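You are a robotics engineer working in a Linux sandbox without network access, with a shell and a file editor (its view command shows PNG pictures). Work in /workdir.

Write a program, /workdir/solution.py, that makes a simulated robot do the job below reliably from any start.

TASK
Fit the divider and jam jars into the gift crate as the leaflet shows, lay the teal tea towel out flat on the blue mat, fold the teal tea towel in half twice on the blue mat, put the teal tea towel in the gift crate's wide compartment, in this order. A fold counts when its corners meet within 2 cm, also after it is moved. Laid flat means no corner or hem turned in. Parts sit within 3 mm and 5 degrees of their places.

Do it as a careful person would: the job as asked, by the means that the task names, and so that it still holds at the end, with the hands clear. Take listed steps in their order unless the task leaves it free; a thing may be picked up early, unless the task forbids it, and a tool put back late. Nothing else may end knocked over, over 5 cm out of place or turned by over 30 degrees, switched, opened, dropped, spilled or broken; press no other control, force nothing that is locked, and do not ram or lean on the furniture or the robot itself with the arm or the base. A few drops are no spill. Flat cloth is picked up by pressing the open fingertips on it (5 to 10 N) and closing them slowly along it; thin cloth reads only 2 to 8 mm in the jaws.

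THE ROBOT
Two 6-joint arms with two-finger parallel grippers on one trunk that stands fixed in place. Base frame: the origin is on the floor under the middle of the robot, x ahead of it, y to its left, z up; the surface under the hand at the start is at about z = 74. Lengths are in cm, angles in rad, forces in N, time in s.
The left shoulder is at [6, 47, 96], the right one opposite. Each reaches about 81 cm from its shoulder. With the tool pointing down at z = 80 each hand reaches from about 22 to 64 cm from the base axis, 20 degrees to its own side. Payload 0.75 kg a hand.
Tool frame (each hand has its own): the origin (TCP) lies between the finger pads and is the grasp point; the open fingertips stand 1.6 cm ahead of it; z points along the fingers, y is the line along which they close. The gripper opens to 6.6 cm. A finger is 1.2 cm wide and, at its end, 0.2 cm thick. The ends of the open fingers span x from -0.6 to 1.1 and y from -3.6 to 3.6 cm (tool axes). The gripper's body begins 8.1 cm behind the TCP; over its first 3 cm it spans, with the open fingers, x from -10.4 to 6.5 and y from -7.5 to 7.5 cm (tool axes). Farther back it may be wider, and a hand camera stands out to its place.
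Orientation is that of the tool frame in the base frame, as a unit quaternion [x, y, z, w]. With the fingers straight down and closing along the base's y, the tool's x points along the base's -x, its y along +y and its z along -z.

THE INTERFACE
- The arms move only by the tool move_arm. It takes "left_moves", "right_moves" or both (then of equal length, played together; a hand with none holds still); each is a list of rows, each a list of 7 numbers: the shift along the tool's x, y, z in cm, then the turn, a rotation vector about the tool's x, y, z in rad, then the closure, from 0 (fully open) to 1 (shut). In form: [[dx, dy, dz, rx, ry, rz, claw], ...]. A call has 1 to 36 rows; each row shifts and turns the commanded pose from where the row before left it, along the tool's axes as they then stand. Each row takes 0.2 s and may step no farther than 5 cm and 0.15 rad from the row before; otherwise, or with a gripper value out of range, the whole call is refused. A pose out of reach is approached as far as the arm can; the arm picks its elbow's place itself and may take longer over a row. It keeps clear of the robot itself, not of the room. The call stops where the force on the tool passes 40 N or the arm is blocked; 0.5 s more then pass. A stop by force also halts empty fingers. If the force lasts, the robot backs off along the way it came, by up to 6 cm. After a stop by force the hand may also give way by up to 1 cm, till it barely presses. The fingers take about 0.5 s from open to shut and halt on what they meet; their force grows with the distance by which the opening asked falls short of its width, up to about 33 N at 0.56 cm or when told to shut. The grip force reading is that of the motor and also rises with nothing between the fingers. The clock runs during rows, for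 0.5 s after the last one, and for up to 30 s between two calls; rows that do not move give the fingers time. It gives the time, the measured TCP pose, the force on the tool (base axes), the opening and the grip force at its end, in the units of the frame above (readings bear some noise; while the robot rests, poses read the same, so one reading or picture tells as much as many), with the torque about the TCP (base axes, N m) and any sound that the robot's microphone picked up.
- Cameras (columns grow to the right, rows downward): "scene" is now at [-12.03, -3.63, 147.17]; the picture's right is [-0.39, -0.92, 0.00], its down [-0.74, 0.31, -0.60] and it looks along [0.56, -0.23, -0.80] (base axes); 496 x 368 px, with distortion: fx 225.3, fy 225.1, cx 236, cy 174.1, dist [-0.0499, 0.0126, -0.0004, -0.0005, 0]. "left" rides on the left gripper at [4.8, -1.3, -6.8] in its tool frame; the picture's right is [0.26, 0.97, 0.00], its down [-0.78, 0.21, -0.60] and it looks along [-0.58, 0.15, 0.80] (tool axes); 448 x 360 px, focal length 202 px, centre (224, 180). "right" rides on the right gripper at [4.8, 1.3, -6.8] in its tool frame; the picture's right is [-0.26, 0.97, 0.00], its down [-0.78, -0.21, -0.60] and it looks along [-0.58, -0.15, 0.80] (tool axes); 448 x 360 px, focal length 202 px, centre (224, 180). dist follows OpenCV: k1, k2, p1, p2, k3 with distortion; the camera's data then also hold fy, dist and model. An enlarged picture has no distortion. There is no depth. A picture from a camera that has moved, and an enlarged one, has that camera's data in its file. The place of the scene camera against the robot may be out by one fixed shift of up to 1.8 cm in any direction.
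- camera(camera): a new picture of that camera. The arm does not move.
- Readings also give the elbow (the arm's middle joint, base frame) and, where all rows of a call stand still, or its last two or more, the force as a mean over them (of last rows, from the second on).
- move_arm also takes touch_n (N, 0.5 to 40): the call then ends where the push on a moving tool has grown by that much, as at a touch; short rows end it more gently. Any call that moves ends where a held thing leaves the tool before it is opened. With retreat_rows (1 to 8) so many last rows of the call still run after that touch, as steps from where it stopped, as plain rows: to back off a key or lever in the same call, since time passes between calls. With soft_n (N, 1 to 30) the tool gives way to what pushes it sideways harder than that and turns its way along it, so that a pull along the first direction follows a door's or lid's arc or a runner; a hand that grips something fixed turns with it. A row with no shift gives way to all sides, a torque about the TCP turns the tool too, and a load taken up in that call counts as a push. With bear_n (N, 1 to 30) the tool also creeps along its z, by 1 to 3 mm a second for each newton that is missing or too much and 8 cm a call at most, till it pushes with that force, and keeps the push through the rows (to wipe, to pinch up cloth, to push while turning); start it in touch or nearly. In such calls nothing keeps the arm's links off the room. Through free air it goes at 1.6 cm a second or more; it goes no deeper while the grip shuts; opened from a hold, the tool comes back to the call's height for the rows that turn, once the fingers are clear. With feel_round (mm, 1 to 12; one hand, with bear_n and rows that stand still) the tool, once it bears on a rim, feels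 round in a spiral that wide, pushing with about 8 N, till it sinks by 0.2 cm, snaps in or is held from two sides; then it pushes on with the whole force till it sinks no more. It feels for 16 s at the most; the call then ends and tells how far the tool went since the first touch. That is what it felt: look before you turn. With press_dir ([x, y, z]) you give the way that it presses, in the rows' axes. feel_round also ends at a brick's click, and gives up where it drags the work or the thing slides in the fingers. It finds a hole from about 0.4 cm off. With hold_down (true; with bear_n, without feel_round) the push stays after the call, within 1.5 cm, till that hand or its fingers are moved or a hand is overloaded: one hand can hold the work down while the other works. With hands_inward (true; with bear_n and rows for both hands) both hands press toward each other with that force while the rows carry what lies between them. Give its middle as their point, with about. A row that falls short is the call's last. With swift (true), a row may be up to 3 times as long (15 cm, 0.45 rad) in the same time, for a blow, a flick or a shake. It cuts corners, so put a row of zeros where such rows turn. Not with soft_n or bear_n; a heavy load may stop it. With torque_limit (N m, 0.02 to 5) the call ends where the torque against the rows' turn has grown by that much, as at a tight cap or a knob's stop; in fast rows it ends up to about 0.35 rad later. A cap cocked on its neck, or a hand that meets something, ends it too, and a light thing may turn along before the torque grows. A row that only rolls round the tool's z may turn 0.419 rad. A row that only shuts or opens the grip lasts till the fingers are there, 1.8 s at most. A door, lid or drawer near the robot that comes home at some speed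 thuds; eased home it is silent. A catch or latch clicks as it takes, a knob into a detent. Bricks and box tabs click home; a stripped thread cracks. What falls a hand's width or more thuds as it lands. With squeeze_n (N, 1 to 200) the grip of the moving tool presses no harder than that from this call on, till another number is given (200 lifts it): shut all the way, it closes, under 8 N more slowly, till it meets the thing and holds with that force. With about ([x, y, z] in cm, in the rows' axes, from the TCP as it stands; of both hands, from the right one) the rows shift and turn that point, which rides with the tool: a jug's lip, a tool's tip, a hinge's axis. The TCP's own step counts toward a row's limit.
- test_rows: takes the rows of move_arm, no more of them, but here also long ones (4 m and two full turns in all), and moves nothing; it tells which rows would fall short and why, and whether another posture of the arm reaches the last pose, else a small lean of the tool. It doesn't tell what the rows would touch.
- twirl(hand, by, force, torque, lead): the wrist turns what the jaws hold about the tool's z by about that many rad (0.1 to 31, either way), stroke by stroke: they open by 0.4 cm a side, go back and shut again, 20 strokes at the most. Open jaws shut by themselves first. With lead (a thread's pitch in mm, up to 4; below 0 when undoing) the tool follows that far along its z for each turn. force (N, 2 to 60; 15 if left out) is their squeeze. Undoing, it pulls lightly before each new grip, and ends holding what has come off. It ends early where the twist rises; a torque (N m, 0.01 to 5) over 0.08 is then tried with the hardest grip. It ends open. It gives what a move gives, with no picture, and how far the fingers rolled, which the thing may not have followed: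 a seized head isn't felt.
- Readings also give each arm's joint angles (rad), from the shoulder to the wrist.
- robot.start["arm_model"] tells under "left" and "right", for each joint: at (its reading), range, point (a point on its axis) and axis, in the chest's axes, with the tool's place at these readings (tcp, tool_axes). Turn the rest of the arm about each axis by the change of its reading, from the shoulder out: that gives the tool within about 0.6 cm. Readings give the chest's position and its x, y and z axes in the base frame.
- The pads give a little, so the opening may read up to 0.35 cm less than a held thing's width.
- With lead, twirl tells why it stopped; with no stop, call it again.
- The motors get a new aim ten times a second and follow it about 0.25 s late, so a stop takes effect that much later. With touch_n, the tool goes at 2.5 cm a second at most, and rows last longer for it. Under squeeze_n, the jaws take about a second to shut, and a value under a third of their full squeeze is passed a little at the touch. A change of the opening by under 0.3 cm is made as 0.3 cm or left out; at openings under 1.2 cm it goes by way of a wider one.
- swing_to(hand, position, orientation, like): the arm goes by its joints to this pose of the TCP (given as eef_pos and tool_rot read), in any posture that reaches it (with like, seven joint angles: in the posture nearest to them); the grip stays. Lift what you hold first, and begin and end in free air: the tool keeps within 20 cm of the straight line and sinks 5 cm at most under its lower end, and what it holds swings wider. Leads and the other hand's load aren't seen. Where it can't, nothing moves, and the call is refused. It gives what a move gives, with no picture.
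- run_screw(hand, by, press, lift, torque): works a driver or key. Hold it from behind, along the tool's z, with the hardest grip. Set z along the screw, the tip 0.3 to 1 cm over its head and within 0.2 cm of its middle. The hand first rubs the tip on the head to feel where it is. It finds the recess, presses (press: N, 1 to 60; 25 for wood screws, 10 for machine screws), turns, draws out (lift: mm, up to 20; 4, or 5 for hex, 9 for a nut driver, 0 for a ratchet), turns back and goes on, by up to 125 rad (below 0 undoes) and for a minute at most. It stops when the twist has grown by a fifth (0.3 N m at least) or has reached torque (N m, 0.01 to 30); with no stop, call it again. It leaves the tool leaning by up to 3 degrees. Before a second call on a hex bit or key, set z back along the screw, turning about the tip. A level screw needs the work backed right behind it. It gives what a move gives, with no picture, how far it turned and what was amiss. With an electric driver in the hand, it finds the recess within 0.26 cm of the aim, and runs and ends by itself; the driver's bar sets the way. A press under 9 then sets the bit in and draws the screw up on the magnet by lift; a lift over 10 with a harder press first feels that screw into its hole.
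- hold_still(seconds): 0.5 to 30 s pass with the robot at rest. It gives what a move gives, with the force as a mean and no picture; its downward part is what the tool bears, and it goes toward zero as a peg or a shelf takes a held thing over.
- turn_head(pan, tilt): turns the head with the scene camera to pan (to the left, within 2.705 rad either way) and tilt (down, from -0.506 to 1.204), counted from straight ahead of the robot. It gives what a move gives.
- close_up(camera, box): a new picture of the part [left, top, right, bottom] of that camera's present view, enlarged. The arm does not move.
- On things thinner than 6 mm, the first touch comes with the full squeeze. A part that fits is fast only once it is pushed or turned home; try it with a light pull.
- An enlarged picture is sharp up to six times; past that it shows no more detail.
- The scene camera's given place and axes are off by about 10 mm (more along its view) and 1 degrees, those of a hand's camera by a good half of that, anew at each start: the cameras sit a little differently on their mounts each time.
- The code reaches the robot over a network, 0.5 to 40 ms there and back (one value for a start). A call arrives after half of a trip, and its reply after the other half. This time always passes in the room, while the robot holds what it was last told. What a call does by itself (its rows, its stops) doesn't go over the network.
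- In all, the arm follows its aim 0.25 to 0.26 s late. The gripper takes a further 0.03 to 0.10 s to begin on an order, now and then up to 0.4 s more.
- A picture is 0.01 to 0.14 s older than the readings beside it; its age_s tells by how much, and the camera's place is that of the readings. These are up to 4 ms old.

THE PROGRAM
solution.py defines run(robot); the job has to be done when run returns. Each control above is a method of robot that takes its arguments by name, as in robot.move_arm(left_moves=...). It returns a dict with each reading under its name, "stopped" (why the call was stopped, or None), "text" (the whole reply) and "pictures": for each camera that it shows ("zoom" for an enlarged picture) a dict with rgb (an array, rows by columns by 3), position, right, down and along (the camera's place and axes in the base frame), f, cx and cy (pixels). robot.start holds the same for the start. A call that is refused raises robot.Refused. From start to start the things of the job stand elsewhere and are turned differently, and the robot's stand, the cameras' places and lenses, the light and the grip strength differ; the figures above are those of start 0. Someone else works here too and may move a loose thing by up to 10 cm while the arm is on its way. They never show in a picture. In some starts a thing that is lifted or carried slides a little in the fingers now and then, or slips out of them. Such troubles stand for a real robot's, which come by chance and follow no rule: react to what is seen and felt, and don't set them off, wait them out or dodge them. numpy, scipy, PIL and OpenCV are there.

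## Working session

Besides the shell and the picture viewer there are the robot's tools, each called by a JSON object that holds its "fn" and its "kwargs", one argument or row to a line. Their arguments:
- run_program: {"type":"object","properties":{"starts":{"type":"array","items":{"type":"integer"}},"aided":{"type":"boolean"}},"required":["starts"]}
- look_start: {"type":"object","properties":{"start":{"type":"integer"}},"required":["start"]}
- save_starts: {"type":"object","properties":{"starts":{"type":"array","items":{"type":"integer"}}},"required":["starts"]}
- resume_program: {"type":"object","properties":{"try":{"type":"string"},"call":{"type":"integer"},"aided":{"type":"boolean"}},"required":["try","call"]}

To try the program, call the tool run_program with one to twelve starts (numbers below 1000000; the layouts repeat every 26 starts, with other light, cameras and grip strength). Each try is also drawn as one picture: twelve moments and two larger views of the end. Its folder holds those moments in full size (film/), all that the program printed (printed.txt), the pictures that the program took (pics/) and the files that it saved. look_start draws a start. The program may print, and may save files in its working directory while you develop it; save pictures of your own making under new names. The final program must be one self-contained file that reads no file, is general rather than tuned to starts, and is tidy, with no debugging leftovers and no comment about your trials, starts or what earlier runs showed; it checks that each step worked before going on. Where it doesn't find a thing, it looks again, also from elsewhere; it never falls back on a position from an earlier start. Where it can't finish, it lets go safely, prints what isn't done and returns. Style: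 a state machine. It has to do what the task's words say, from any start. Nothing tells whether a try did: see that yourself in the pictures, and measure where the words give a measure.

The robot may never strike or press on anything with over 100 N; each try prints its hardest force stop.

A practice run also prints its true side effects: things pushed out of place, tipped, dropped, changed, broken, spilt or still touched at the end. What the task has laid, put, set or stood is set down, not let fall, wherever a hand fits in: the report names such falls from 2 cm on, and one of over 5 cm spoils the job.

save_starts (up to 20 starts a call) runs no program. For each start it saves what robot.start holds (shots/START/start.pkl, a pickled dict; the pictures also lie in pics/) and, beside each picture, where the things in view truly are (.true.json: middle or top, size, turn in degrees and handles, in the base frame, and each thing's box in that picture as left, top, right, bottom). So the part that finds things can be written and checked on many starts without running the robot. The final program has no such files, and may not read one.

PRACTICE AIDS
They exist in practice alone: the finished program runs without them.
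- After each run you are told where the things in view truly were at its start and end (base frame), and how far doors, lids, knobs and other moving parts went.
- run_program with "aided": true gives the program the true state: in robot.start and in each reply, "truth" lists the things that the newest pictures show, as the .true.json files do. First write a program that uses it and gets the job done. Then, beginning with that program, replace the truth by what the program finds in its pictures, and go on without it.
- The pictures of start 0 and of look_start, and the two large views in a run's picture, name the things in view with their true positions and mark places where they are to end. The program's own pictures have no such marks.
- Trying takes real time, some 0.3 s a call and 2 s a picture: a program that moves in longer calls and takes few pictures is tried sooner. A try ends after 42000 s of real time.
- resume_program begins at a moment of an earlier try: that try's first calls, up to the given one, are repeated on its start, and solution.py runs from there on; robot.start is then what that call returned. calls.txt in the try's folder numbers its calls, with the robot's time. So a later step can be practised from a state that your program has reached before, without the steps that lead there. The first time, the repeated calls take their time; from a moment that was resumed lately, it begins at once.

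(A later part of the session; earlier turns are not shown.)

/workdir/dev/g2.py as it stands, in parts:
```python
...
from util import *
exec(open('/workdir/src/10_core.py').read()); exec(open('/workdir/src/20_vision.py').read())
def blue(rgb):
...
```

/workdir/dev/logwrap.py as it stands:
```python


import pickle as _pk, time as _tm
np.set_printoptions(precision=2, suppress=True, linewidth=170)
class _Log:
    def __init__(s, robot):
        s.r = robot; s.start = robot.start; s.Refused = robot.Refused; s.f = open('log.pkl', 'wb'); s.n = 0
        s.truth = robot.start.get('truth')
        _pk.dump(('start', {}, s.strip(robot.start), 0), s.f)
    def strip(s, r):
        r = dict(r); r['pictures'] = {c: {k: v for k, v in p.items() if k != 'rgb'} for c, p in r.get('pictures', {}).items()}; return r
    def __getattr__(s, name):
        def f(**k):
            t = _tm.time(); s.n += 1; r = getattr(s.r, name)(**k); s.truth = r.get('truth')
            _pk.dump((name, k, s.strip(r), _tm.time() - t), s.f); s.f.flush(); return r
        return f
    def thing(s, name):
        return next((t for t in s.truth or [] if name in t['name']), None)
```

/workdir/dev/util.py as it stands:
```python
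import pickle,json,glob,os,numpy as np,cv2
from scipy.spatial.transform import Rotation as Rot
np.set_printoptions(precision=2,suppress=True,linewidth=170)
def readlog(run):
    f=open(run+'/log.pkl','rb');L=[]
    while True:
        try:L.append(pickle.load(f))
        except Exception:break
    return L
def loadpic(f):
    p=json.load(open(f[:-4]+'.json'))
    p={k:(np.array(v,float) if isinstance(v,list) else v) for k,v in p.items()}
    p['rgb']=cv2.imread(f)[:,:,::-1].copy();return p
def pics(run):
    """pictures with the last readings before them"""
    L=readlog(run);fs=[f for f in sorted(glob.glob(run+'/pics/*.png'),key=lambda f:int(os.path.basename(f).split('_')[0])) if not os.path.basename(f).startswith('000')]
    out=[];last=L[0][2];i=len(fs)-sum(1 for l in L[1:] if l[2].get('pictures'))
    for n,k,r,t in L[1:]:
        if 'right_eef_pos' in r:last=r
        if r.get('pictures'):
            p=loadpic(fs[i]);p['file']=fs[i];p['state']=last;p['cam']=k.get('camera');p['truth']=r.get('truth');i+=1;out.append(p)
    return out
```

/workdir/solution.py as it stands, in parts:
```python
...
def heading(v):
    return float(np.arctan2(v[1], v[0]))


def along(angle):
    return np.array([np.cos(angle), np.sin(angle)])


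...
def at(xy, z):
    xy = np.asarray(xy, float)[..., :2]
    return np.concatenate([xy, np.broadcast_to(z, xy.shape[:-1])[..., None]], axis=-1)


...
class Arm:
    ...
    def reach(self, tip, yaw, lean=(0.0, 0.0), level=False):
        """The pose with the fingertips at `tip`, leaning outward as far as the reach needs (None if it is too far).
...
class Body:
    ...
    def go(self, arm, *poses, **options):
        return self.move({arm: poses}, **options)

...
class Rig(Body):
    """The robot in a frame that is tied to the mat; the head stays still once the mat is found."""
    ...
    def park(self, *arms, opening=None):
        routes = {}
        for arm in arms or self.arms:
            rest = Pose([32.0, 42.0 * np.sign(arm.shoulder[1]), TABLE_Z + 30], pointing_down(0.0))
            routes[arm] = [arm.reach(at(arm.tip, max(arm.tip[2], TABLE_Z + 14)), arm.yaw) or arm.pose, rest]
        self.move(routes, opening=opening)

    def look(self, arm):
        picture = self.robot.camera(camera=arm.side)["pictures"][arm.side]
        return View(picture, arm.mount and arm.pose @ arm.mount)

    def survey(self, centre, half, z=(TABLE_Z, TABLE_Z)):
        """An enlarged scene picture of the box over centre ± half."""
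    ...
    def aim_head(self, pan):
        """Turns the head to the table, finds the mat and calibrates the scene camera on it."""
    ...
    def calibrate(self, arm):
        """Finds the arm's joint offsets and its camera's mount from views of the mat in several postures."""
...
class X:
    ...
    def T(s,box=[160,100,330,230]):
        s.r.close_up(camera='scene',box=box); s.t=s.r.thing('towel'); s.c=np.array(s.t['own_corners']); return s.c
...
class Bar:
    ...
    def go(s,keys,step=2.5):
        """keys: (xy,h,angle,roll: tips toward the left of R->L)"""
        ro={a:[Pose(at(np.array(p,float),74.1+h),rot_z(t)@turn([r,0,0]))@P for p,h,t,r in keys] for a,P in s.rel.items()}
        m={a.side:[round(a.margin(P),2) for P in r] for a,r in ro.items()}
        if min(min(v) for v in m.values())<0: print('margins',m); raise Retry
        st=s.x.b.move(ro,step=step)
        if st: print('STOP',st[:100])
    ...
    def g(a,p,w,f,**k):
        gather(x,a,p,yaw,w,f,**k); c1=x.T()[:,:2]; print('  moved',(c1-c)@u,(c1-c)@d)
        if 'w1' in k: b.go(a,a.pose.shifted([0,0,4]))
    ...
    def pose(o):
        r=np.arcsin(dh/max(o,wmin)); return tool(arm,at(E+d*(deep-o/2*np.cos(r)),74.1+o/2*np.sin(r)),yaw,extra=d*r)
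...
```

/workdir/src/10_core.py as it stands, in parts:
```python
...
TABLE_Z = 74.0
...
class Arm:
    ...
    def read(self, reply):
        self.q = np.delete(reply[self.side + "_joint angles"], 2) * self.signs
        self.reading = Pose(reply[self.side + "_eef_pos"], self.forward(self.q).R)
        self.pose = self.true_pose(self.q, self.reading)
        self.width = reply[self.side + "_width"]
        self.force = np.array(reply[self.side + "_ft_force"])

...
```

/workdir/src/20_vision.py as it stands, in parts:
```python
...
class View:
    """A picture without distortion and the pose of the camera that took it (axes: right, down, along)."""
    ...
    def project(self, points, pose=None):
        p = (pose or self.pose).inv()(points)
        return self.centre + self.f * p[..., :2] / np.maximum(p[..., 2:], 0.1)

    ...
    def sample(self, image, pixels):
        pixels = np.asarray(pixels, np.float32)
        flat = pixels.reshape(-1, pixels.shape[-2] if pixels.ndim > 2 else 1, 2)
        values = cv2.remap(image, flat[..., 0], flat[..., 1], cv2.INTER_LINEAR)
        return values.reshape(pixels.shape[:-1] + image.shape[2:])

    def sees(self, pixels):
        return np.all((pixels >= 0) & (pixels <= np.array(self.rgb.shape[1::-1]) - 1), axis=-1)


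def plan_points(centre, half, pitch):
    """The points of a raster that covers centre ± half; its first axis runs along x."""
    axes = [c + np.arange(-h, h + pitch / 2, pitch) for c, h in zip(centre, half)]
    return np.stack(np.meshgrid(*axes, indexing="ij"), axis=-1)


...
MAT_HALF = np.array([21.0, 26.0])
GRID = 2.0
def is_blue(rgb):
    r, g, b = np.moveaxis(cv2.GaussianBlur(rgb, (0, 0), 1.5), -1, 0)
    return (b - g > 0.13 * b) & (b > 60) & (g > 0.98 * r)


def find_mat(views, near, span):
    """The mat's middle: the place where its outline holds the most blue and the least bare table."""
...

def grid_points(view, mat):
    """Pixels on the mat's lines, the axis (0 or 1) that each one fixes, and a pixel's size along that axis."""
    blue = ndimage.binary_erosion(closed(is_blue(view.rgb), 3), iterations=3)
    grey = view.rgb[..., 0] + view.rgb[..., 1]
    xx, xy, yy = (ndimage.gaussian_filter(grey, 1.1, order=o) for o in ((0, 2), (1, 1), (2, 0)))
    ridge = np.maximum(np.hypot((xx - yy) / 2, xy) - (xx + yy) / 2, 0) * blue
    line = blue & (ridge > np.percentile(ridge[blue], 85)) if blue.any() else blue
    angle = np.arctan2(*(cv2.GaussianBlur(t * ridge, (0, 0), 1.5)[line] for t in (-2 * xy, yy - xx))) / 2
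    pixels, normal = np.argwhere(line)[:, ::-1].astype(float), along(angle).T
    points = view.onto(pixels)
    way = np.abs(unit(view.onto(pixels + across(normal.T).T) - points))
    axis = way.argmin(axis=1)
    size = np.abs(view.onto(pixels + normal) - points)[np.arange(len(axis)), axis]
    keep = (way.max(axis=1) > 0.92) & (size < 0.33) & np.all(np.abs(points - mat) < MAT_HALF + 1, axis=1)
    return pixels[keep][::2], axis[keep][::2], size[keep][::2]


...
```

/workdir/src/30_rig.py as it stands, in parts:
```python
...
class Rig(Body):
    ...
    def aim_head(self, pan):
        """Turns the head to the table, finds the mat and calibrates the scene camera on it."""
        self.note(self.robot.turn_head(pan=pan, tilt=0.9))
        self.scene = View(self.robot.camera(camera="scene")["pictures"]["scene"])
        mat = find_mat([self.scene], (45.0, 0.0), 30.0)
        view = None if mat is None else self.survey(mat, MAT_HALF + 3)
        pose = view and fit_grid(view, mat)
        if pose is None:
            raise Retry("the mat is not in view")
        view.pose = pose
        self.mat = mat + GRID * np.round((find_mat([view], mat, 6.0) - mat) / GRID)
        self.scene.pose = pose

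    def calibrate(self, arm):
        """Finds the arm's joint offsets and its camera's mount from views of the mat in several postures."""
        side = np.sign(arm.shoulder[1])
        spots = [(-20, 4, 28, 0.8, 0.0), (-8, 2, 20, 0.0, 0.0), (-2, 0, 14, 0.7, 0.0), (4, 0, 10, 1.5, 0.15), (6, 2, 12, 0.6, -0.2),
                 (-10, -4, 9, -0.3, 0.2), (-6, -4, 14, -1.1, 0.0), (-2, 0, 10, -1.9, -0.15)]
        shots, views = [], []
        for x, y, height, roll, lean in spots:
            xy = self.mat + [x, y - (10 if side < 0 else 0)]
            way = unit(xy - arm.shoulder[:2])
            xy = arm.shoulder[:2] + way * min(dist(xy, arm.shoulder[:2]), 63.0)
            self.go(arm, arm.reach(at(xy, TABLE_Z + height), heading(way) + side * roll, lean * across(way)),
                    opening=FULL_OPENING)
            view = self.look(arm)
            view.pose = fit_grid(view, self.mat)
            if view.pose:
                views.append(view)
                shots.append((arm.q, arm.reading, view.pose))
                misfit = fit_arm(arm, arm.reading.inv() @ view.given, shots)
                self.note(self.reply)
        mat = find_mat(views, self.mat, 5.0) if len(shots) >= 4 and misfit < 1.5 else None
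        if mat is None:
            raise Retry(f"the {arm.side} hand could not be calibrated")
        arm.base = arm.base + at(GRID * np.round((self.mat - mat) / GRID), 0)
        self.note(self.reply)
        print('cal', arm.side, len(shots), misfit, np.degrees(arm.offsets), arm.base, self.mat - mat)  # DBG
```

```bash
cd /workdir && cat > dev/mk.sh <<'EOF'
#!/bin/bash
# mk.sh eN [extra files]
cd /workdir; e=$1; shift; cat src/[0-8]*.py dev/logwrap.py "$@" dev/$e.py > solution.py
EOF
cat > dev/e44.py <<'EOF'
def run(robot):
    r=_Log(robot); g=Rig(r); g.park(opening=6.6); g.aim_head(-0.05); D={}
    for a in g.arms: g.calibrate(a); g.park(a)
    D['n']=r.n; D['mat']=g.mat; D['scene']=g.scene; D['cal']={a.side:(a.offsets,a.base,a.mount) for a in g.arms}
    R=g.right; g.go(R,R.reach(np.array([30,-60,104.]),-.5)); D['all']=g.survey((48,-20),(28,45)); D['truth']=T={t['name']:t for t in r.truth}
    D['shift']=sh=g.mat-T['blue mat']['top'][:2]; c=T['gift crate']['centre'][:2]+sh
    D['crate']=g.survey(c,(21,21),(74,82)); D['towel']=g.survey((45,15),(25,20))
    lf=T.get('jam gift leaflet')
    if lf: D['leaf']=g.survey(lf['centre'][:2]+sh,(10,22),(74,100))
    D['hand']=[]; y=heading(c-R.shoulder[:2])
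    for dy in (0,1.2):
        g.go(R,R.reach(at(c-along(y+dy)*14,74+22),y+dy)); D['hand'].append(g.look(R))
    print('shift',sh,lf and (lf['centre'],lf['yaw']))
    for k,v in list(D.items()):
        f=lambda v:dict(rgb=v.rgb.astype(np.uint8),f=v.f,cx=v.centre[0],cy=v.centre[1],position=v.pose.p,right=v.pose.R[:,0],down=v.pose.R[:,1],along=v.pose.R[:,2])
        if isinstance(v,View): D[k]=f(v)
        if k=='hand': D[k]=[f(w) for w in v]
    D['cal']={k:(o,b,m.p,m.R) for k,(o,b,m) in D['cal'].items()}
    _pk.dump(D,open('data.pkl','wb'))
EOF
bash dev/mk.sh e44
```

```text
(no output)
```

{"fn": "run_program", "kwargs": {
  "starts": [0,1,2,3,4,5,6,7,8,9,10,11],
  "aided": true
}}

```text
start 0: the program ran to its end; ended at 64 s after 46 calls; force stops 0; side effects: none; picture: runs/076_start0/film.png
truly, at the start (base frame, cm): crate divider middle [51.5, -46.5, 77.0], turned 170.0 degrees; strawberry jam jar middle [39.1, -49.0, 78.0], turned 170.0 degrees; quince jam jar middle [44.8, -54.3, 78.0], turned 170.0 degrees; gooseberry jam jar middle [40.6, -40.1, 78.0], turned 170.0 degrees; rhubarb jam jar middle [47.7, -37.0, 78.0], turned 170.0 degrees; blackberry jam jar middle [46.2, -45.6, 78.0], turned 170.0 degrees; teal tea towel middle [45.3, 19.8, 75.5], its own corners [[56.1, 5.2, 74.1], [66.2, 19.0, 74.1], [25.9, 18.1, 74.1], [34.6, 8.8, 74.1]], 37% lying open; blue mat top [45.0, -7.0, 74.0], turned -90.0 degrees; gift crate's wide compartment top [45.5, -45.5, 74.6], turned 170.0 degrees; gift crate middle [49.0, -46.1, 76.1], turned 170.0 degrees
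truly, at the end (base frame, cm): crate divider middle [51.5, -46.5, 77.0], turned 170.0 degrees; strawberry jam jar middle [39.1, -49.0, 78.0], turned 170.0 degrees; quince jam jar middle [44.8, -54.3, 78.0], turned 170.0 degrees; gooseberry jam jar middle [40.6, -40.1, 78.0], turned 170.0 degrees; rhubarb jam jar middle [47.7, -37.0, 78.0], turned 170.0 degrees; blackberry jam jar middle [46.2, -45.6, 78.0], turned 170.0 degrees; teal tea towel middle [45.3, 19.8, 75.5], its own corners [[56.1, 5.2, 74.1], [66.2, 19.0, 74.1], [25.9, 18.1, 74.1], [34.6, 8.8, 74.1]], 37% lying open; blue mat top [45.0, -7.0, 74.0], turned -90.0 degrees; gift crate's wide compartment top [45.5, -45.5, 74.6], turned 170.0 degrees; gift crate middle [49.0, -46.1, 76.1], turned 170.0 degrees
cal left 8 0.2774726685535711 [-0.55  0.05 -0.12  1.51  0.08  1.27] [ 0.55  0.77 -0.03] [0.25 1.75]
cal right 8 0.26727248480890253 [ 0.07  0.07 -0.09 -0.18  1.22  2.06] [ 0.92  4.77 -0.05] [2.25 3.  ]
shift [0.5  0.75] None

start 1: the program ran to its end; ended at 63 s after 46 calls; force stops 0; side effects: none; picture: runs/076_start1/film.png
truly, at the start (base frame, cm): crate divider middle [37.8, -46.5, 77.0], turned -14.0 degrees; strawberry jam jar middle [50.3, -44.9, 78.0], turned -14.0 degrees; quince jam jar middle [45.0, -39.2, 78.0], turned -14.0 degrees; gooseberry jam jar middle [48.2, -53.7, 78.0], turned -14.0 degrees; rhubarb jam jar middle [40.8, -56.3, 78.0], turned -14.0 degrees; blackberry jam jar middle [42.9, -47.8, 78.0], turned -14.0 degrees; teal tea towel middle [44.0, 20.8, 75.5], its own corners [[54.7, 6.0, 74.1], [65.0, 19.7, 74.1], [24.6, 19.6, 74.1], [32.3, 9.9, 74.1]], 37% lying open; blue mat top [45.0, -7.0, 74.0], turned -90.0 degrees; gift crate's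 wide compartment top [43.7, -47.9, 74.6], turned -14.0 degrees; gift crate middle [40.2, -47.1, 76.1], turned -14.0 degrees
truly, at the end (base frame, cm): crate divider middle [37.8, -46.5, 77.0], turned -14.0 degrees; strawberry jam jar middle [50.3, -44.9, 78.0], turned -14.0 degrees; quince jam jar middle [45.0, -39.2, 78.0], turned -14.0 degrees; gooseberry jam jar middle [48.2, -53.7, 78.0], turned -14.0 degrees; rhubarb jam jar middle [40.8, -56.3, 78.0], turned -14.0 degrees; blackberry jam jar middle [42.9, -47.8, 78.0], turned -14.0 degrees; teal tea towel middle [44.0, 20.8, 75.5], its own corners [[54.7, 6.0, 74.1], [65.0, 19.7, 74.1], [24.6, 19.6, 74.1], [32.3, 9.9, 74.1]], 37% lying open; blue mat top [45.0, -7.0, 74.0], turned -90.0 degrees; gift crate's wide compartment top [43.7, -47.9, 74.6], turned -14.0 degrees; gift crate middle [40.2, -47.1, 76.1], turned -14.0 degrees
cal left 8 0.5262573752146693 [-0.43  0.15 -0.17  1.51  2.31  2.1 ] [ 0.13  0.16 -0.05] [ 0.25 -0.25]
cal right 8 0.3340379055020153 [-0.35  0.11 -0.42  1.38 -0.4  -3.5 ] [-0.75  0.11 -0.04] [0. 0.]
shift [-0.5   0.25] None

start 2: the program ran to its end; ended at 64 s after 46 calls; force stops 0; side effects: none; picture: runs/076_start2/film.png
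truly, at the start (base frame, cm): crate divider middle [50.6, -40.5, 77.0], turned -5.0 degrees; strawberry jam jar middle [62.7, -37.0, 78.0], turned -5.0 degrees; quince jam jar middle [56.6, -32.2, 78.0], turned -5.0 degrees; gooseberry jam jar middle [62.0, -45.9, 78.0], turned -5.0 degrees; rhubarb jam jar middle [55.2, -49.7, 78.0], turned -5.0 degrees; blackberry jam jar middle [55.9, -40.9, 78.0], turned -5.0 degrees; teal tea towel middle [47.5, 28.4, 75.5], its own corners [[52.0, 10.7, 74.1], [66.6, 19.8, 74.1], [28.9, 34.3, 74.1], [33.5, 22.2, 74.1]], 37% lying open; blue mat top [45.0, 3.0, 74.0], turned -90.0 degrees; gift crate's wide compartment top [56.7, -41.0, 74.6], turned -5.0 degrees; gift crate middle [53.1, -40.7, 76.1], turned -5.0 degrees
truly, at the end (base frame, cm): crate divider middle [50.6, -40.5, 77.0], turned -5.0 degrees; strawberry jam jar middle [62.7, -37.0, 78.0], turned -5.0 degrees; quince jam jar middle [56.6, -32.2, 78.0], turned -5.0 degrees; gooseberry jam jar middle [62.0, -45.9, 78.0], turned -5.0 degrees; rhubarb jam jar middle [55.2, -49.7, 78.0], turned -5.0 degrees; blackberry jam jar middle [55.9, -40.9, 78.0], turned -5.0 degrees; teal tea towel middle [47.5, 28.4, 75.5], its own corners [[52.0, 10.7, 74.1], [66.6, 19.8, 74.1], [28.9, 34.3, 74.1], [33.5, 22.2, 74.1]], 37% lying open; blue mat top [45.0, 3.0, 74.0], turned -90.0 degrees; gift crate's wide compartment top [56.7, -41.0, 74.6], turned -5.0 degrees; gift crate middle [53.1, -40.7, 76.1], turned -5.0 degrees
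cal left 8 0.5733686819826883 [-0.74  0.    0.03  1.89  1.46 -1.99] [-1.19  1.47 -0.02] [-1.75  1.75]
cal right 8 0.46176939657502647 [ 0.66  0.07 -0.21 -1.35 -0.07  0.67] [-1.75  1.47 -0.06] [-2.  0.]
shift [-1.75  1.5 ] None

start 3: the program ran to its end; ended at 64 s after 46 calls; force stops 0; side effects: none; picture: runs/076_start3/film.png
truly, at the start (base frame, cm): crate divider middle [41.2, -50.1, 77.0], turned 91.0 degrees; strawberry jam jar middle [36.6, -38.4, 78.0], turned 91.0 degrees; quince jam jar middle [32.4, -44.9, 78.0], turned 91.0 degrees; gooseberry jam jar middle [45.6, -38.2, 78.0], turned 91.0 degrees; rhubarb jam jar middle [50.0, -44.7, 78.0], turned 91.0 degrees; blackberry jam jar middle [41.2, -44.8, 78.0], turned 91.0 degrees; teal tea towel middle [44.6, 17.2, 75.5], its own corners [[54.7, 1.9, 74.1], [65.5, 15.2, 74.1], [25.1, 16.7, 74.1], [33.4, 6.8, 74.1]], 37% lying open; blue mat top [45.0, -7.0, 74.0], turned -90.0 degrees; gift crate middle [41.2, -47.6, 76.1], turned 91.0 degrees; jam gift leaflet middle [75.8, -32.7, 87.3], turned -92.0 degrees
truly, at the end (base frame, cm): crate divider middle [41.2, -50.1, 77.0], turned 91.0 degrees; strawberry jam jar middle [36.6, -38.4, 78.0], turned 91.0 degrees; quince jam jar middle [32.4, -44.9, 78.0], turned 91.0 degrees; gooseberry jam jar middle [45.6, -38.2, 78.0], turned 91.0 degrees; rhubarb jam jar middle [50.0, -44.7, 78.0], turned 91.0 degrees; blackberry jam jar middle [41.2, -44.8, 78.0], turned 91.0 degrees; teal tea towel middle [44.6, 17.2, 75.5], its own corners [[54.7, 1.9, 74.1], [65.5, 15.2, 74.1], [25.1, 16.7, 74.1], [33.4, 6.8, 74.1]], 37% lying open; blue mat top [45.0, -7.0, 74.0], turned -90.0 degrees; gift crate's wide compartment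 top [41.1, -44.0, 74.6], turned 91.0 degrees; gift crate middle [41.2, -47.6, 76.1], turned 91.0 degrees
cal left 8 0.2909694007976782 [ 0.05 -0.01 -0.06 -0.49  0.31 -1.25] [ 1.54 -1.08 -0.03] [ 2.25 -2.25]
cal right 8 0.2828817689149585 [-0.25 -0.07 -0.01  1.46 -1.58  4.74] [ 0.8  -1.51  0.05] [ 2.25 -0.25]
shift [ 1.25 -1.25] None

start 4: the program ran to its end; ended at 64 s after 46 calls; force stops 0; side effects: none; picture: runs/076_start4/film.png
truly, at the start (base frame, cm): crate divider middle [43.0, -48.0, 77.0], turned -90.0 degrees; strawberry jam jar middle [47.5, -59.8, 78.0], turned -90.0 degrees; quince jam jar middle [51.8, -53.3, 78.0], turned -90.0 degrees; gooseberry jam jar middle [38.5, -59.8, 78.0], turned -90.0 degrees; rhubarb jam jar middle [34.2, -53.3, 78.0], turned -90.0 degrees; blackberry jam jar middle [43.0, -53.3, 78.0], turned -90.0 degrees; teal tea towel middle [46.3, 22.7, 75.5], its own corners [[56.2, 7.4, 74.1], [67.2, 20.7, 74.1], [26.8, 22.4, 74.1], [35.0, 12.3, 74.1]], 37% lying open; blue mat top [45.0, -7.0, 74.0], turned -90.0 degrees; gift crate's wide compartment top [43.0, -54.1, 74.6], turned -90.0 degrees; gift crate middle [43.0, -50.5, 76.1], turned -90.0 degrees
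truly, at the end (base frame, cm): crate divider middle [43.0, -48.0, 77.0], turned -90.0 degrees; strawberry jam jar middle [47.5, -59.8, 78.0], turned -90.0 degrees; quince jam jar middle [51.8, -53.3, 78.0], turned -90.0 degrees; gooseberry jam jar middle [38.5, -59.8, 78.0], turned -90.0 degrees; rhubarb jam jar middle [34.2, -53.3, 78.0], turned -90.0 degrees; blackberry jam jar middle [43.0, -53.3, 78.0], turned -90.0 degrees; teal tea towel middle [46.3, 22.7, 75.5], its own corners [[56.2, 7.4, 74.1], [67.2, 20.7, 74.1], [26.8, 22.4, 74.1], [35.0, 12.3, 74.1]], 37% lying open; blue mat top [45.0, -7.0, 74.0], turned -90.0 degrees; gift crate's wide compartment top [43.0, -54.1, 74.6], turned -90.0 degrees; gift crate middle [43.0, -50.5, 76.1], turned -90.0 degrees
cal left 8 0.6741428098278845 [ 0.47 -0.08  0.1  -1.1  -1.8  -1.76] [0.22 1.3  0.04] [ 2. -2.]
cal right 8 0.5150486987579392 [ 1.22 -0.15 -0.12 -4.04  0.01 -0.51] [ 0.89  1.53 -0.37] [2. 2.]
shift [1.   1.25] None

start 5: the program ran to its end; ended at 64 s after 46 calls; force stops 0; side effects: none; picture: runs/076_start5/film.png
truly, at the start (base frame, cm): crate divider middle [48.3, -49.6, 77.0], turned -99.0 degrees; strawberry jam jar middle [50.9, -62.0, 78.0], turned -99.0 degrees; quince jam jar middle [56.1, -56.3, 78.0], turned -99.0 degrees; gooseberry jam jar middle [42.0, -60.6, 78.0], turned -99.0 degrees; rhubarb jam jar middle [38.8, -53.5, 78.0], turned -99.0 degrees; blackberry jam jar middle [47.5, -54.9, 78.0], turned -99.0 degrees; teal tea towel middle [44.6, 22.6, 75.5], its own corners [[52.3, 6.1, 74.1], [65.0, 17.6, 74.1], [25.3, 25.0, 74.1], [32.0, 13.9, 74.1]], 37% lying open; blue mat top [45.0, -7.0, 74.0], turned -90.0 degrees; gift crate's wide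 compartment top [47.3, -55.6, 74.6], turned -99.0 degrees; gift crate middle [47.9, -52.1, 76.1], turned -99.0 degrees
truly, at the end (base frame, cm): crate divider middle [48.3, -49.6, 77.0], turned -99.0 degrees; strawberry jam jar middle [50.9, -62.0, 78.0], turned -99.0 degrees; quince jam jar middle [56.1, -56.3, 78.0], turned -99.0 degrees; gooseberry jam jar middle [42.0, -60.6, 78.0], turned -99.0 degrees; rhubarb jam jar middle [38.8, -53.5, 78.0], turned -99.0 degrees; blackberry jam jar middle [47.5, -54.9, 78.0], turned -99.0 degrees; teal tea towel middle [44.6, 22.6, 75.5], its own corners [[52.3, 6.1, 74.1], [65.0, 17.6, 74.1], [25.3, 25.0, 74.1], [32.0, 13.9, 74.1]], 37% lying open; blue mat top [45.0, -7.0, 74.0], turned -90.0 degrees; gift crate's wide compartment top [47.3, -55.6, 74.6], turned -99.0 degrees; gift crate middle [47.9, -52.1, 76.1], turned -99.0 degrees
cal left 8 0.4865817522710979 [ 0.35 -0.16  0.16 -1.95 -1.38  4.14] [-1.14  1.14  0.01] [ 0.25 -0.5 ]
cal right 8 0.4209034833667147 [ 0.13  0.03 -0.54  0.72  2.24  0.41] [-0.31  0.37 -0.02] [ 0.25 -0.25]
shift [-1.    0.75] None

start 6: the program ran to its end; ended at 63 s after 46 calls; force stops 0; side effects: none; picture: runs/076_start6/film.png
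truly, at the start (base frame, cm): crate divider middle [43.1, -50.1, 77.0], turned 58.0 degrees; strawberry jam jar middle [45.6, -37.7, 78.0], turned 58.0 degrees; quince jam jar middle [38.5, -40.9, 78.0], turned 58.0 degrees; gooseberry jam jar middle [53.2, -42.6, 78.0], turned 58.0 degrees; rhubarb jam jar middle [53.3, -50.4, 78.0], turned 58.0 degrees; blackberry jam jar middle [45.9, -45.6, 78.0], turned 58.0 degrees; teal tea towel middle [46.9, 21.2, 75.5], its own corners [[56.6, 5.7, 74.1], [67.7, 18.8, 74.1], [27.4, 21.1, 74.1], [35.4, 11.0, 74.1]], 37% lying open; blue mat top [45.0, -7.0, 74.0], turned -90.0 degrees; gift crate's wide compartment top [46.3, -45.0, 74.6], turned 58.0 degrees; gift crate middle [44.4, -48.0, 76.1], turned 58.0 degrees
truly, at the end (base frame, cm): crate divider middle [43.1, -50.1, 77.0], turned 58.0 degrees; strawberry jam jar middle [45.6, -37.7, 78.0], turned 58.0 degrees; quince jam jar middle [38.5, -40.9, 78.0], turned 58.0 degrees; gooseberry jam jar middle [53.2, -42.6, 78.0], turned 58.0 degrees; rhubarb jam jar middle [53.3, -50.4, 78.0], turned 58.0 degrees; blackberry jam jar middle [45.9, -45.6, 78.0], turned 58.0 degrees; teal tea towel middle [46.9, 21.2, 75.5], its own corners [[56.6, 5.7, 74.1], [67.7, 18.8, 74.1], [27.4, 21.1, 74.1], [35.4, 11.0, 74.1]], 37% lying open; blue mat top [45.0, -7.0, 74.0], turned -90.0 degrees; gift crate's wide compartment top [46.3, -45.0, 74.6], turned 58.0 degrees; gift crate middle [44.4, -48.0, 76.1], turned 58.0 degrees
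cal left 8 0.2411256004515394 [-0.63 -0.01  0.09  1.45  1.69  1.31] [ 2.08 -1.16  0.  ] [ 2.25 -0.25]
cal right 8 0.3920333929133609 [ 0.23  0.1  -0.15 -0.47  1.03 -0.16] [ 1.58 -1.23 -0.1 ] [ 2.25 -1.75]
shift [ 1.25 -1.25] None

start 7: the program ran to its end; ended at 64 s after 46 calls; force stops 0; side effects: none; picture: runs/076_start7/film.png
truly, at the start (base frame, cm): crate divider middle [53.8, -39.8, 77.0], turned -86.0 degrees; strawberry jam jar middle [59.1, -51.3, 78.0], turned -86.0 degrees; quince jam jar middle [63.0, -44.5, 78.0], turned -86.0 degrees; gooseberry jam jar middle [50.2, -51.9, 78.0], turned -86.0 degrees; rhubarb jam jar middle [45.4, -45.7, 78.0], turned -86.0 degrees; blackberry jam jar middle [54.2, -45.1, 78.0], turned -86.0 degrees; teal tea towel middle [40.3, 27.7, 75.4], its own corners [[51.6, 13.1, 74.1], [61.3, 27.3, 74.1], [20.9, 25.6, 74.1], [29.0, 16.1, 74.1]], 37% lying open; blue mat top [45.0, 3.0, 74.0], turned -90.0 degrees; gift crate's wide compartment top [54.2, -45.9, 74.6], turned -86.0 degrees; gift crate middle [54.0, -42.3, 76.1], turned -86.0 degrees
truly, at the end (base frame, cm): crate divider middle [53.8, -39.8, 77.0], turned -86.0 degrees; strawberry jam jar middle [59.1, -51.3, 78.0], turned -86.0 degrees; quince jam jar middle [63.0, -44.5, 78.0], turned -86.0 degrees; gooseberry jam jar middle [50.2, -51.9, 78.0], turned -86.0 degrees; rhubarb jam jar middle [45.4, -45.7, 78.0], turned -86.0 degrees; blackberry jam jar middle [54.2, -45.1, 78.0], turned -86.0 degrees; teal tea towel middle [40.3, 27.7, 75.4], its own corners [[51.6, 13.1, 74.1], [61.3, 27.3, 74.1], [20.9, 25.6, 74.1], [29.0, 16.1, 74.1]], 37% lying open; blue mat top [45.0, 3.0, 74.0], turned -90.0 degrees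; gift crate's wide compartment top [54.2, -45.9, 74.6], turned -86.0 degrees; gift crate middle [54.0, -42.3, 76.1], turned -86.0 degrees
cal left 8 0.4649390235726969 [-0.82  0.36 -0.17  3.81  1.47  1.94] [1.25 0.26 0.07] [ 2.25 -0.25]
cal right 8 0.26739033902546916 [ 0.54  0.3  -0.27 -2.09 -1.55  1.49] [ 0.34  1.02 -0.06] [0.25 1.75]
shift [1.   0.75] None

start 8: the program ran to its end; ended at 64 s after 46 calls; force stops 0; side effects: none; picture: runs/076_start8/film.png
truly, at the start (base frame, cm): crate divider middle [49.7, -43.9, 77.0], turned -175.0 degrees; strawberry jam jar middle [38.3, -49.3, 78.0], turned -175.0 degrees; quince jam jar middle [45.1, -53.1, 78.0], turned -175.0 degrees; gooseberry jam jar middle [37.6, -40.4, 78.0], turned -175.0 degrees; rhubarb jam jar middle [43.7, -35.6, 78.0], turned -175.0 degrees; blackberry jam jar middle [44.4, -44.3, 78.0], turned -175.0 degrees; teal tea towel middle [45.0, 18.0, 75.5], its own corners [[56.9, 4.2, 74.1], [66.0, 18.7, 74.1], [25.8, 15.1, 74.1], [35.2, 6.3, 74.1]], 37% lying open; blue mat top [45.0, -7.0, 74.0], turned -90.0 degrees; gift crate middle [47.2, -44.1, 76.1], turned -175.0 degrees
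truly, at the end (base frame, cm): crate divider middle [49.7, -43.9, 77.0], turned -175.0 degrees; strawberry jam jar middle [38.3, -49.3, 78.0], turned -175.0 degrees; quince jam jar middle [45.1, -53.1, 78.0], turned -175.0 degrees; gooseberry jam jar middle [37.6, -40.4, 78.0], turned -175.0 degrees; rhubarb jam jar middle [43.7, -35.6, 78.0], turned -175.0 degrees; blackberry jam jar middle [44.4, -44.3, 78.0], turned -175.0 degrees; teal tea towel middle [45.0, 18.0, 75.5], its own corners [[56.9, 4.2, 74.1], [66.0, 18.7, 74.1], [25.8, 15.1, 74.1], [35.2, 6.3, 74.1]], 37% lying open; blue mat top [45.0, -7.0, 74.0], turned -90.0 degrees; gift crate's wide compartment top [43.6, -44.4, 74.6], turned -175.0 degrees; gift crate middle [47.2, -44.1, 76.1], turned -175.0 degrees
cal left 8 0.2539195991373333 [-0.27  0.07 -0.13  0.96  0.58  3.18] [-0.68  0.7  -0.04] [0.25 1.75]
cal right 8 0.4303490250743219 [-1.57 -0.09 -0.4   5.84 -0.82  0.72] [-1.06  4.14  0.06] [0.25 3.5 ]
shift [-0.75  0.75] None

start 9: the program ran to its end; ended at 63 s after 46 calls; force stops 0; side effects: none; picture: runs/076_start9/film.png
truly, at the start (base frame, cm): crate divider middle [49.2, -46.9, 77.0], turned 24.0 degrees; strawberry jam jar middle [58.2, -38.0, 78.0], turned 24.0 degrees; quince jam jar middle [50.5, -36.7, 78.0], turned 24.0 degrees; gooseberry jam jar middle [61.8, -46.2, 78.0], turned 24.0 degrees; rhubarb jam jar middle [57.6, -52.8, 78.0], turned 24.0 degrees; blackberry jam jar middle [54.1, -44.8, 78.0], turned 24.0 degrees; teal tea towel middle [41.4, 19.9, 75.4], its own corners [[53.7, 6.3, 74.1], [62.3, 21.1, 74.1], [22.2, 16.3, 74.1], [31.5, 7.5, 74.1]], 37% lying open; blue mat top [45.0, -7.0, 74.0], turned -90.0 degrees; gift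 crate's wide compartment top [54.8, -44.5, 74.6], turned 24.0 degrees; gift crate middle [51.5, -45.9, 76.1], turned 24.0 degrees
truly, at the end (base frame, cm): crate divider middle [49.2, -46.9, 77.0], turned 24.0 degrees; strawberry jam jar middle [58.2, -38.0, 78.0], turned 24.0 degrees; quince jam jar middle [50.5, -36.7, 78.0], turned 24.0 degrees; gooseberry jam jar middle [61.8, -46.2, 78.0], turned 24.0 degrees; rhubarb jam jar middle [57.6, -52.8, 78.0], turned 24.0 degrees; blackberry jam jar middle [54.1, -44.8, 78.0], turned 24.0 degrees; teal tea towel middle [41.4, 19.9, 75.4], its own corners [[53.7, 6.3, 74.1], [62.3, 21.1, 74.1], [22.2, 16.3, 74.1], [31.5, 7.5, 74.1]], 37% lying open; blue mat top [45.0, -7.0, 74.0], turned -90.0 degrees; gift crate's wide compartment top [54.8, -44.5, 74.6], turned 24.0 degrees; gift crate middle [51.5, -45.9, 76.1], turned 24.0 degrees
cal left 8 0.31811424855822507 [ 0.48 -0.03  0.06 -1.46  1.45  2.83] [ 3.06 -0.03  0.  ] [ 2.   -0.25]
cal right 8 0.2882099955235162 [-0.23 -0.04 -0.14  0.72 -0.2   2.29] [ 2.37 -0.3  -0.01] [2.25 0.25]
shift [ 2.5  -0.25] None

start 10: the program ran to its end; ended at 65 s after 46 calls; force stops 0; side effects: none; picture: runs/076_start10/film.png
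truly, at the start (base frame, cm): crate divider middle [47.2, -48.4, 77.0], turned 140.0 degrees; strawberry jam jar middle [35.3, -44.3, 78.0], turned 140.0 degrees; quince jam jar middle [37.5, -51.7, 78.0], turned 140.0 degrees; gooseberry jam jar middle [41.1, -37.4, 78.0], turned 140.0 degrees; rhubarb jam jar middle [48.8, -38.3, 78.0], turned 140.0 degrees; blackberry jam jar middle [43.2, -45.0, 78.0], turned 140.0 degrees; teal tea towel middle [44.0, 22.9, 75.5], its own corners [[47.5, 5.0, 74.1], [62.6, 13.2, 74.1], [25.8, 29.9, 74.1], [29.7, 17.5, 74.1]], 37% lying open; blue mat top [45.0, -7.0, 74.0], turned -90.0 degrees; gift crate's wide compartment top [42.6, -44.5, 74.6], turned 140.0 degrees; gift crate middle [45.3, -46.8, 76.1], turned 140.0 degrees
truly, at the end (base frame, cm): crate divider middle [47.2, -48.4, 77.0], turned 140.0 degrees; strawberry jam jar middle [35.3, -44.3, 78.0], turned 140.0 degrees; quince jam jar middle [37.5, -51.7, 78.0], turned 140.0 degrees; gooseberry jam jar middle [41.1, -37.4, 78.0], turned 140.0 degrees; rhubarb jam jar middle [48.8, -38.3, 78.0], turned 140.0 degrees; blackberry jam jar middle [43.2, -45.0, 78.0], turned 140.0 degrees; teal tea towel middle [44.0, 22.9, 75.5], its own corners [[47.5, 5.0, 74.1], [62.6, 13.2, 74.1], [25.8, 29.9, 74.1], [29.7, 17.5, 74.1]], 37% lying open; blue mat top [45.0, -7.0, 74.0], turned -90.0 degrees; gift crate's wide compartment top [42.6, -44.5, 74.6], turned 140.0 degrees; gift crate middle [45.3, -46.8, 76.1], turned 140.0 degrees
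cal left 8 0.3747702122656449 [ 0.14 -0.1  -0.02 -1.94 -0.35 -3.85] [-0.64  0.64 -0.01] [ 0.25 -0.25]
cal right 8 0.3115334479488569 [-0.15  0.16 -0.48  0.89  1.44 -0.39] [-0.67  0.12 -0.03] [0.25 0.25]
shift [-1.    0.25] None

start 11: the program ran to its end; ended at 65 s after 46 calls; force stops 0; side effects: none; picture: runs/076_start11/film.png
truly, at the start (base frame, cm): crate divider middle [51.4, -51.7, 77.0], turned 135.0 degrees; strawberry jam jar middle [39.8, -46.5, 78.0], turned 135.0 degrees; quince jam jar middle [41.4, -54.1, 78.0], turned 135.0 degrees; gooseberry jam jar middle [46.2, -40.1, 78.0], turned 135.0 degrees; rhubarb jam jar middle [53.8, -41.7, 78.0], turned 135.0 degrees; blackberry jam jar middle [47.6, -47.9, 78.0], turned 135.0 degrees; teal tea towel middle [46.0, 20.6, 75.5], its own corners [[58.5, 7.4, 74.1], [66.9, 22.3, 74.1], [26.9, 16.9, 74.1], [36.7, 8.5, 74.1]], 37% lying open; blue mat top [45.0, -7.0, 74.0], turned -90.0 degrees; gift crate's wide compartment top [47.1, -47.4, 74.6], turned 135.0 degrees; gift crate middle [49.6, -49.9, 76.1], turned 135.0 degrees
truly, at the end (base frame, cm): crate divider middle [51.4, -51.7, 77.0], turned 135.0 degrees; strawberry jam jar middle [39.8, -46.5, 78.0], turned 135.0 degrees; quince jam jar middle [41.4, -54.1, 78.0], turned 135.0 degrees; gooseberry jam jar middle [46.2, -40.1, 78.0], turned 135.0 degrees; rhubarb jam jar middle [53.8, -41.7, 78.0], turned 135.0 degrees; blackberry jam jar middle [47.6, -47.9, 78.0], turned 135.0 degrees; teal tea towel middle [46.0, 20.6, 75.5], its own corners [[58.5, 7.4, 74.1], [66.9, 22.3, 74.1], [26.9, 16.9, 74.1], [36.7, 8.5, 74.1]], 37% lying open; blue mat top [45.0, -7.0, 74.0], turned -90.0 degrees; gift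 crate's wide compartment top [47.1, -47.4, 74.6], turned 135.0 degrees; gift crate middle [49.6, -49.9, 76.1], turned 135.0 degrees
cal left 8 0.31914754050665367 [ 0.73 -0.07  0.05 -2.41  0.75 -4.68] [2.64 1.03 0.02] [ 2.25 -0.5 ]
cal right 8 0.321146696349043 [-0.31 -0.15  0.03  2.1   1.2   3.48] [2.86 0.39 0.03] [2.25 0.  ]
shift [2.25 0.75] None
```

```bash
cd /workdir && cat > dev/rp.py <<'EOF'
"""Offline helpers: load the sources, replay a logged run."""
import glob,os,pickle,json,sys,numpy as np,cv2
sys.path.insert(0,'/workdir/dev')
from util import readlog,loadpic
for _f in sorted(glob.glob('/workdir/src/[0-8]*.py')): exec(compile(open(_f).read(),_f,'exec'))
np.set_printoptions(precision=2,suppress=True,linewidth=170)
class End(Exception): pass
class Replay:
    class Refused(Exception): pass
    def __init__(s,run):
        s.L=readlog(run); s.start=s.L[0][2]; s.n=0
        fs=[f for f in sorted(glob.glob(run+'/pics/*.png'),key=lambda f:int(os.path.basename(f).split('_')[0])) if not os.path.basename(f).startswith('000')]
        ns=[n for n,l in enumerate(s.L) if n and l[2].get('pictures')]; s.files=dict(zip(ns,fs[len(fs)-len(ns):]))
    def __getattr__(s,name):
        def f(**k):
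            s.n+=1
            if s.n>=len(s.L) or s.L[s.n][0]!=name: raise End(s.n,name)
            r=dict(s.L[s.n][2]); s.truth=r.get('truth')
            if r.get('pictures'): r['pictures']={c:dict(p,rgb=cv2.imread(s.files[s.n])[:,:,::-1].copy()) for c,p in r['pictures'].items()}
            return r
        return f
def data(run):
    D=pickle.load(open(run+'/data.pkl','rb'))
    for k,v in D.items():
        if isinstance(v,dict) and 'rgb' in v: D[k]=View(v)
    D['hand']=[View(v) for v in D.get('hand',[])]
    return D
def sheet(ims,cols,scale=1.,out='/workdir/tmp/m.png'):
    ims=[np.clip(np.asarray(i,np.float32),0,255).astype(np.uint8) for i in ims]; ims=[np.dstack([i]*3) if i.ndim==2 else i for i in ims]
    ims=[cv2.resize(i,None,fx=scale,fy=scale,interpolation=cv2.INTER_AREA if scale<1 else cv2.INTER_CUBIC) for i in ims]
    h=max(i.shape[0] for i in ims)+2; w=max(i.shape[1] for i in ims)+2; M=np.zeros((-(-len(ims)//cols)*h,cols*w,3),np.uint8)
    for k,i in enumerate(ims): r,c=divmod(k,cols); M[r*h:r*h+i.shape[0],c*w:c*w+i.shape[1]]=i
    cv2.imwrite(out,M[:,:,::-1])
def dots(im,px,col=(255,0,0),r=1):
    im=np.ascontiguousarray(im,np.float32).copy()
    for u in np.reshape(px,(-1,2)): cv2.circle(im,tuple(np.clip(u,-999,9999).round().astype(int).tolist()),r,col,-1)
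    return im
EOF
python3 - <<'EOF'
import re
s=open('src/20_vision.py').read()
s=s.replace('''def grid_points(view, mat):''','''def mat_cell(views, mat):
    """The shift by whole grid cells that puts the mat's outline where these views show it."""
    normals = np.repeat([[1, 0], [-1, 0], [0, 1], [0, -1]], 50, axis=0)
    outline = mat + MAT_HALF * (normals + np.abs(normals[:, ::-1]) * np.tile(np.linspace(-1, 1, 50), 4)[:, None])
    shifts = plan_points((0, 0), (3 * GRID,) * 2, GRID).reshape(-1, 2)
    score = np.zeros(len(shifts))
    for view in views:
        blue = is_blue(view.rgb).astype(np.float32)
        inner, outer = (view.project(at(outline + shifts[:, None] + d * normals, TABLE_Z)) for d in (-0.8, 0.8))
        score += np.sum((view.sample(blue, inner) > 0.5) & (view.sample(blue, outer) < 0.5) & view.sees(outer)
                        & (view.sample(view.rgb, outer)[..., 1] > view.sample(view.rgb, inner)[..., 1]), axis=1)
    print('cell', shifts[score.argmax()], np.sort(score)[::-1][:3])  # DBG
    return shifts[score.argmax()]


def grid_points(view, mat):''')
open('src/20_vision.py','w').write(s)
s=open('src/30_rig.py').read()
s=s.replace('''        self.mat = mat + GRID * np.round((find_mat([view], mat, 6.0) - mat) / GRID)
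''','''        self.mat = mat + mat_cell([view], mat)
''')
s=s.replace('''        mat = find_mat(views, self.mat, 5.0) if len(shots) >= 4 and misfit < 1.5 else None
        if mat is None:
''','''        if len(shots) < 4 or misfit > 1.5:
''')
s=s.replace("at(GRID * np.round((self.mat - mat) / GRID), 0)","at(-mat_cell(views, self.mat), 0)").replace(", self.mat - mat)  # DBG",")  # DBG")
open('src/30_rig.py','w').write(s)
EOF
cat > tmp/t.py <<'EOF'
exec(open('/workdir/dev/rp.py').read())
import time
for s in range(12):
    t=time.time(); r=Replay(f'runs/076_start{s}'); g=Rig(r); g.park(opening=6.6); g.aim_head(-.05)
    for a in g.arms: g.calibrate(a); g.park(a)
    D=data(f'runs/076_start{s}'); print(s,D['shift'],g.mat-D['mat'],round(time.time()-t))
    D['cal']={a.side:(a.offsets,a.base,a.mount.p,a.mount.R) for a in g.arms}; pickle.dump(D['cal'],open(f'tmp/cal{s}.pkl','wb'))
EOF
python3 tmp/t.py | sed 's/cal \(left\|right\) 8 [0-9.]* \[[^]]*\]/\1/' | paste - - - - - - | cut -c1-230
```

```text
cell [0. 0.] [123. 103.  99.]	cell [ 0. -2.] [423. 321. 306.]	left [ 0.55  0.77 -0.03]	cell [-2.  0.] [389. 335. 328.]	right [ 0.92  0.77 -0.05]	0 [0.5  0.75] [0. 0.] 4
cell [2. 0.] [136. 100.  99.]	cell [0. 0.] [484. 319. 310.]	left [ 0.13  0.16 -0.05]	cell [0. 0.] [448. 350. 345.]	right [-0.75  0.11 -0.04]	1 [-0.5   0.25] [0. 0.] 4
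cell [-2.  2.] [141.  97.  87.]	cell [ 2. -2.] [442. 309. 293.]	left [-1.19  1.47 -0.02]	cell [2. 0.] [443. 316. 294.]	right [-1.75  1.47 -0.06]	2 [-1.75  1.5 ] [0. 0.] 4
cell [4. 4.] [132.  89.  89.]	cell [-2.  2.] [526. 284. 284.]	left [ 1.54 -1.08 -0.03]	cell [-2.  0.] [417. 293. 290.]	right [ 0.8  -1.51  0.05]	3 [ 1.25 -1.25] [0. 0.] 4
cell [0. 0.] [160. 100.  97.]	cell [-2.  2.] [524. 363. 314.]	left [0.22 1.3  0.04]	cell [-2. -2.] [472. 327. 324.]	right [ 0.89  1.53 -0.37]	4 [1.   1.25] [0. 0.] 4
cell [ 2. -2.] [159. 100.  98.]	cell [0. 0.] [519. 301. 296.]	left [-1.14  1.14  0.01]	cell [0. 0.] [484. 334. 324.]	right [-0.31  0.37 -0.02]	5 [-1.    0.75] [0. 0.] 3
cell [0. 0.] [138.  97.  96.]	cell [-2.  0.] [431. 285. 280.]	left [ 2.08 -1.16  0.  ]	cell [-2.  2.] [432. 311. 309.]	right [ 1.58 -1.23 -0.1 ]	6 [ 1.25 -1.25] [0. 0.] 4
cell [2. 0.] [138.  89.  89.]	cell [-2.  0.] [492. 292. 290.]	left [1.25 0.26 0.07]	cell [ 0. -2.] [406. 321. 316.]	right [ 0.34  1.02 -0.06]	7 [1.   0.75] [0. 0.] 4
cell [-2.  6.] [101.  98.  91.]	cell [0. 0.] [357. 333. 328.]	left [-0.68 -1.31 -0.04]	cell [0. 2.] [377. 364. 334.]	right [-1.07 -1.85  0.06]	8 [-0.75  0.75] [0. 2.] 4
cell [ 2. -2.] [119.  96.  94.]	cell [-2.  0.] [398. 306. 289.]	left [ 3.06 -0.03  0.  ]	cell [-2.  0.] [366. 310. 304.]	right [ 2.37 -0.3  -0.01]	9 [ 2.5  -0.25] [0. 0.] 4
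cell [-2. -2.] [148.  97.  96.]	cell [0. 0.] [467. 315. 306.]	left [-0.64  0.64 -0.01]	cell [0. 0.] [448. 327. 322.]	right [-0.67  0.12 -0.03]	10 [-1.    0.25] [0. 0.] 3
cell [0. 0.] [140.  99.  99.]	cell [-2.  0.] [483. 317. 306.]	left [2.64 1.03 0.02]	cell [-2.  0.] [439. 331. 327.]	right [2.86 0.39 0.03]	11 [2.25 0.75] [0. 0.] 4
```

```bash
cd /workdir && cat > tmp/t2.py <<'EOF'
exec(open('/workdir/dev/rp.py').read())
sheet([data(f'runs/076_start{s}')['all'].rgb for s in range(12)],4,.75)
EOF
python3 tmp/t2.py
```

```text
(no output)
```

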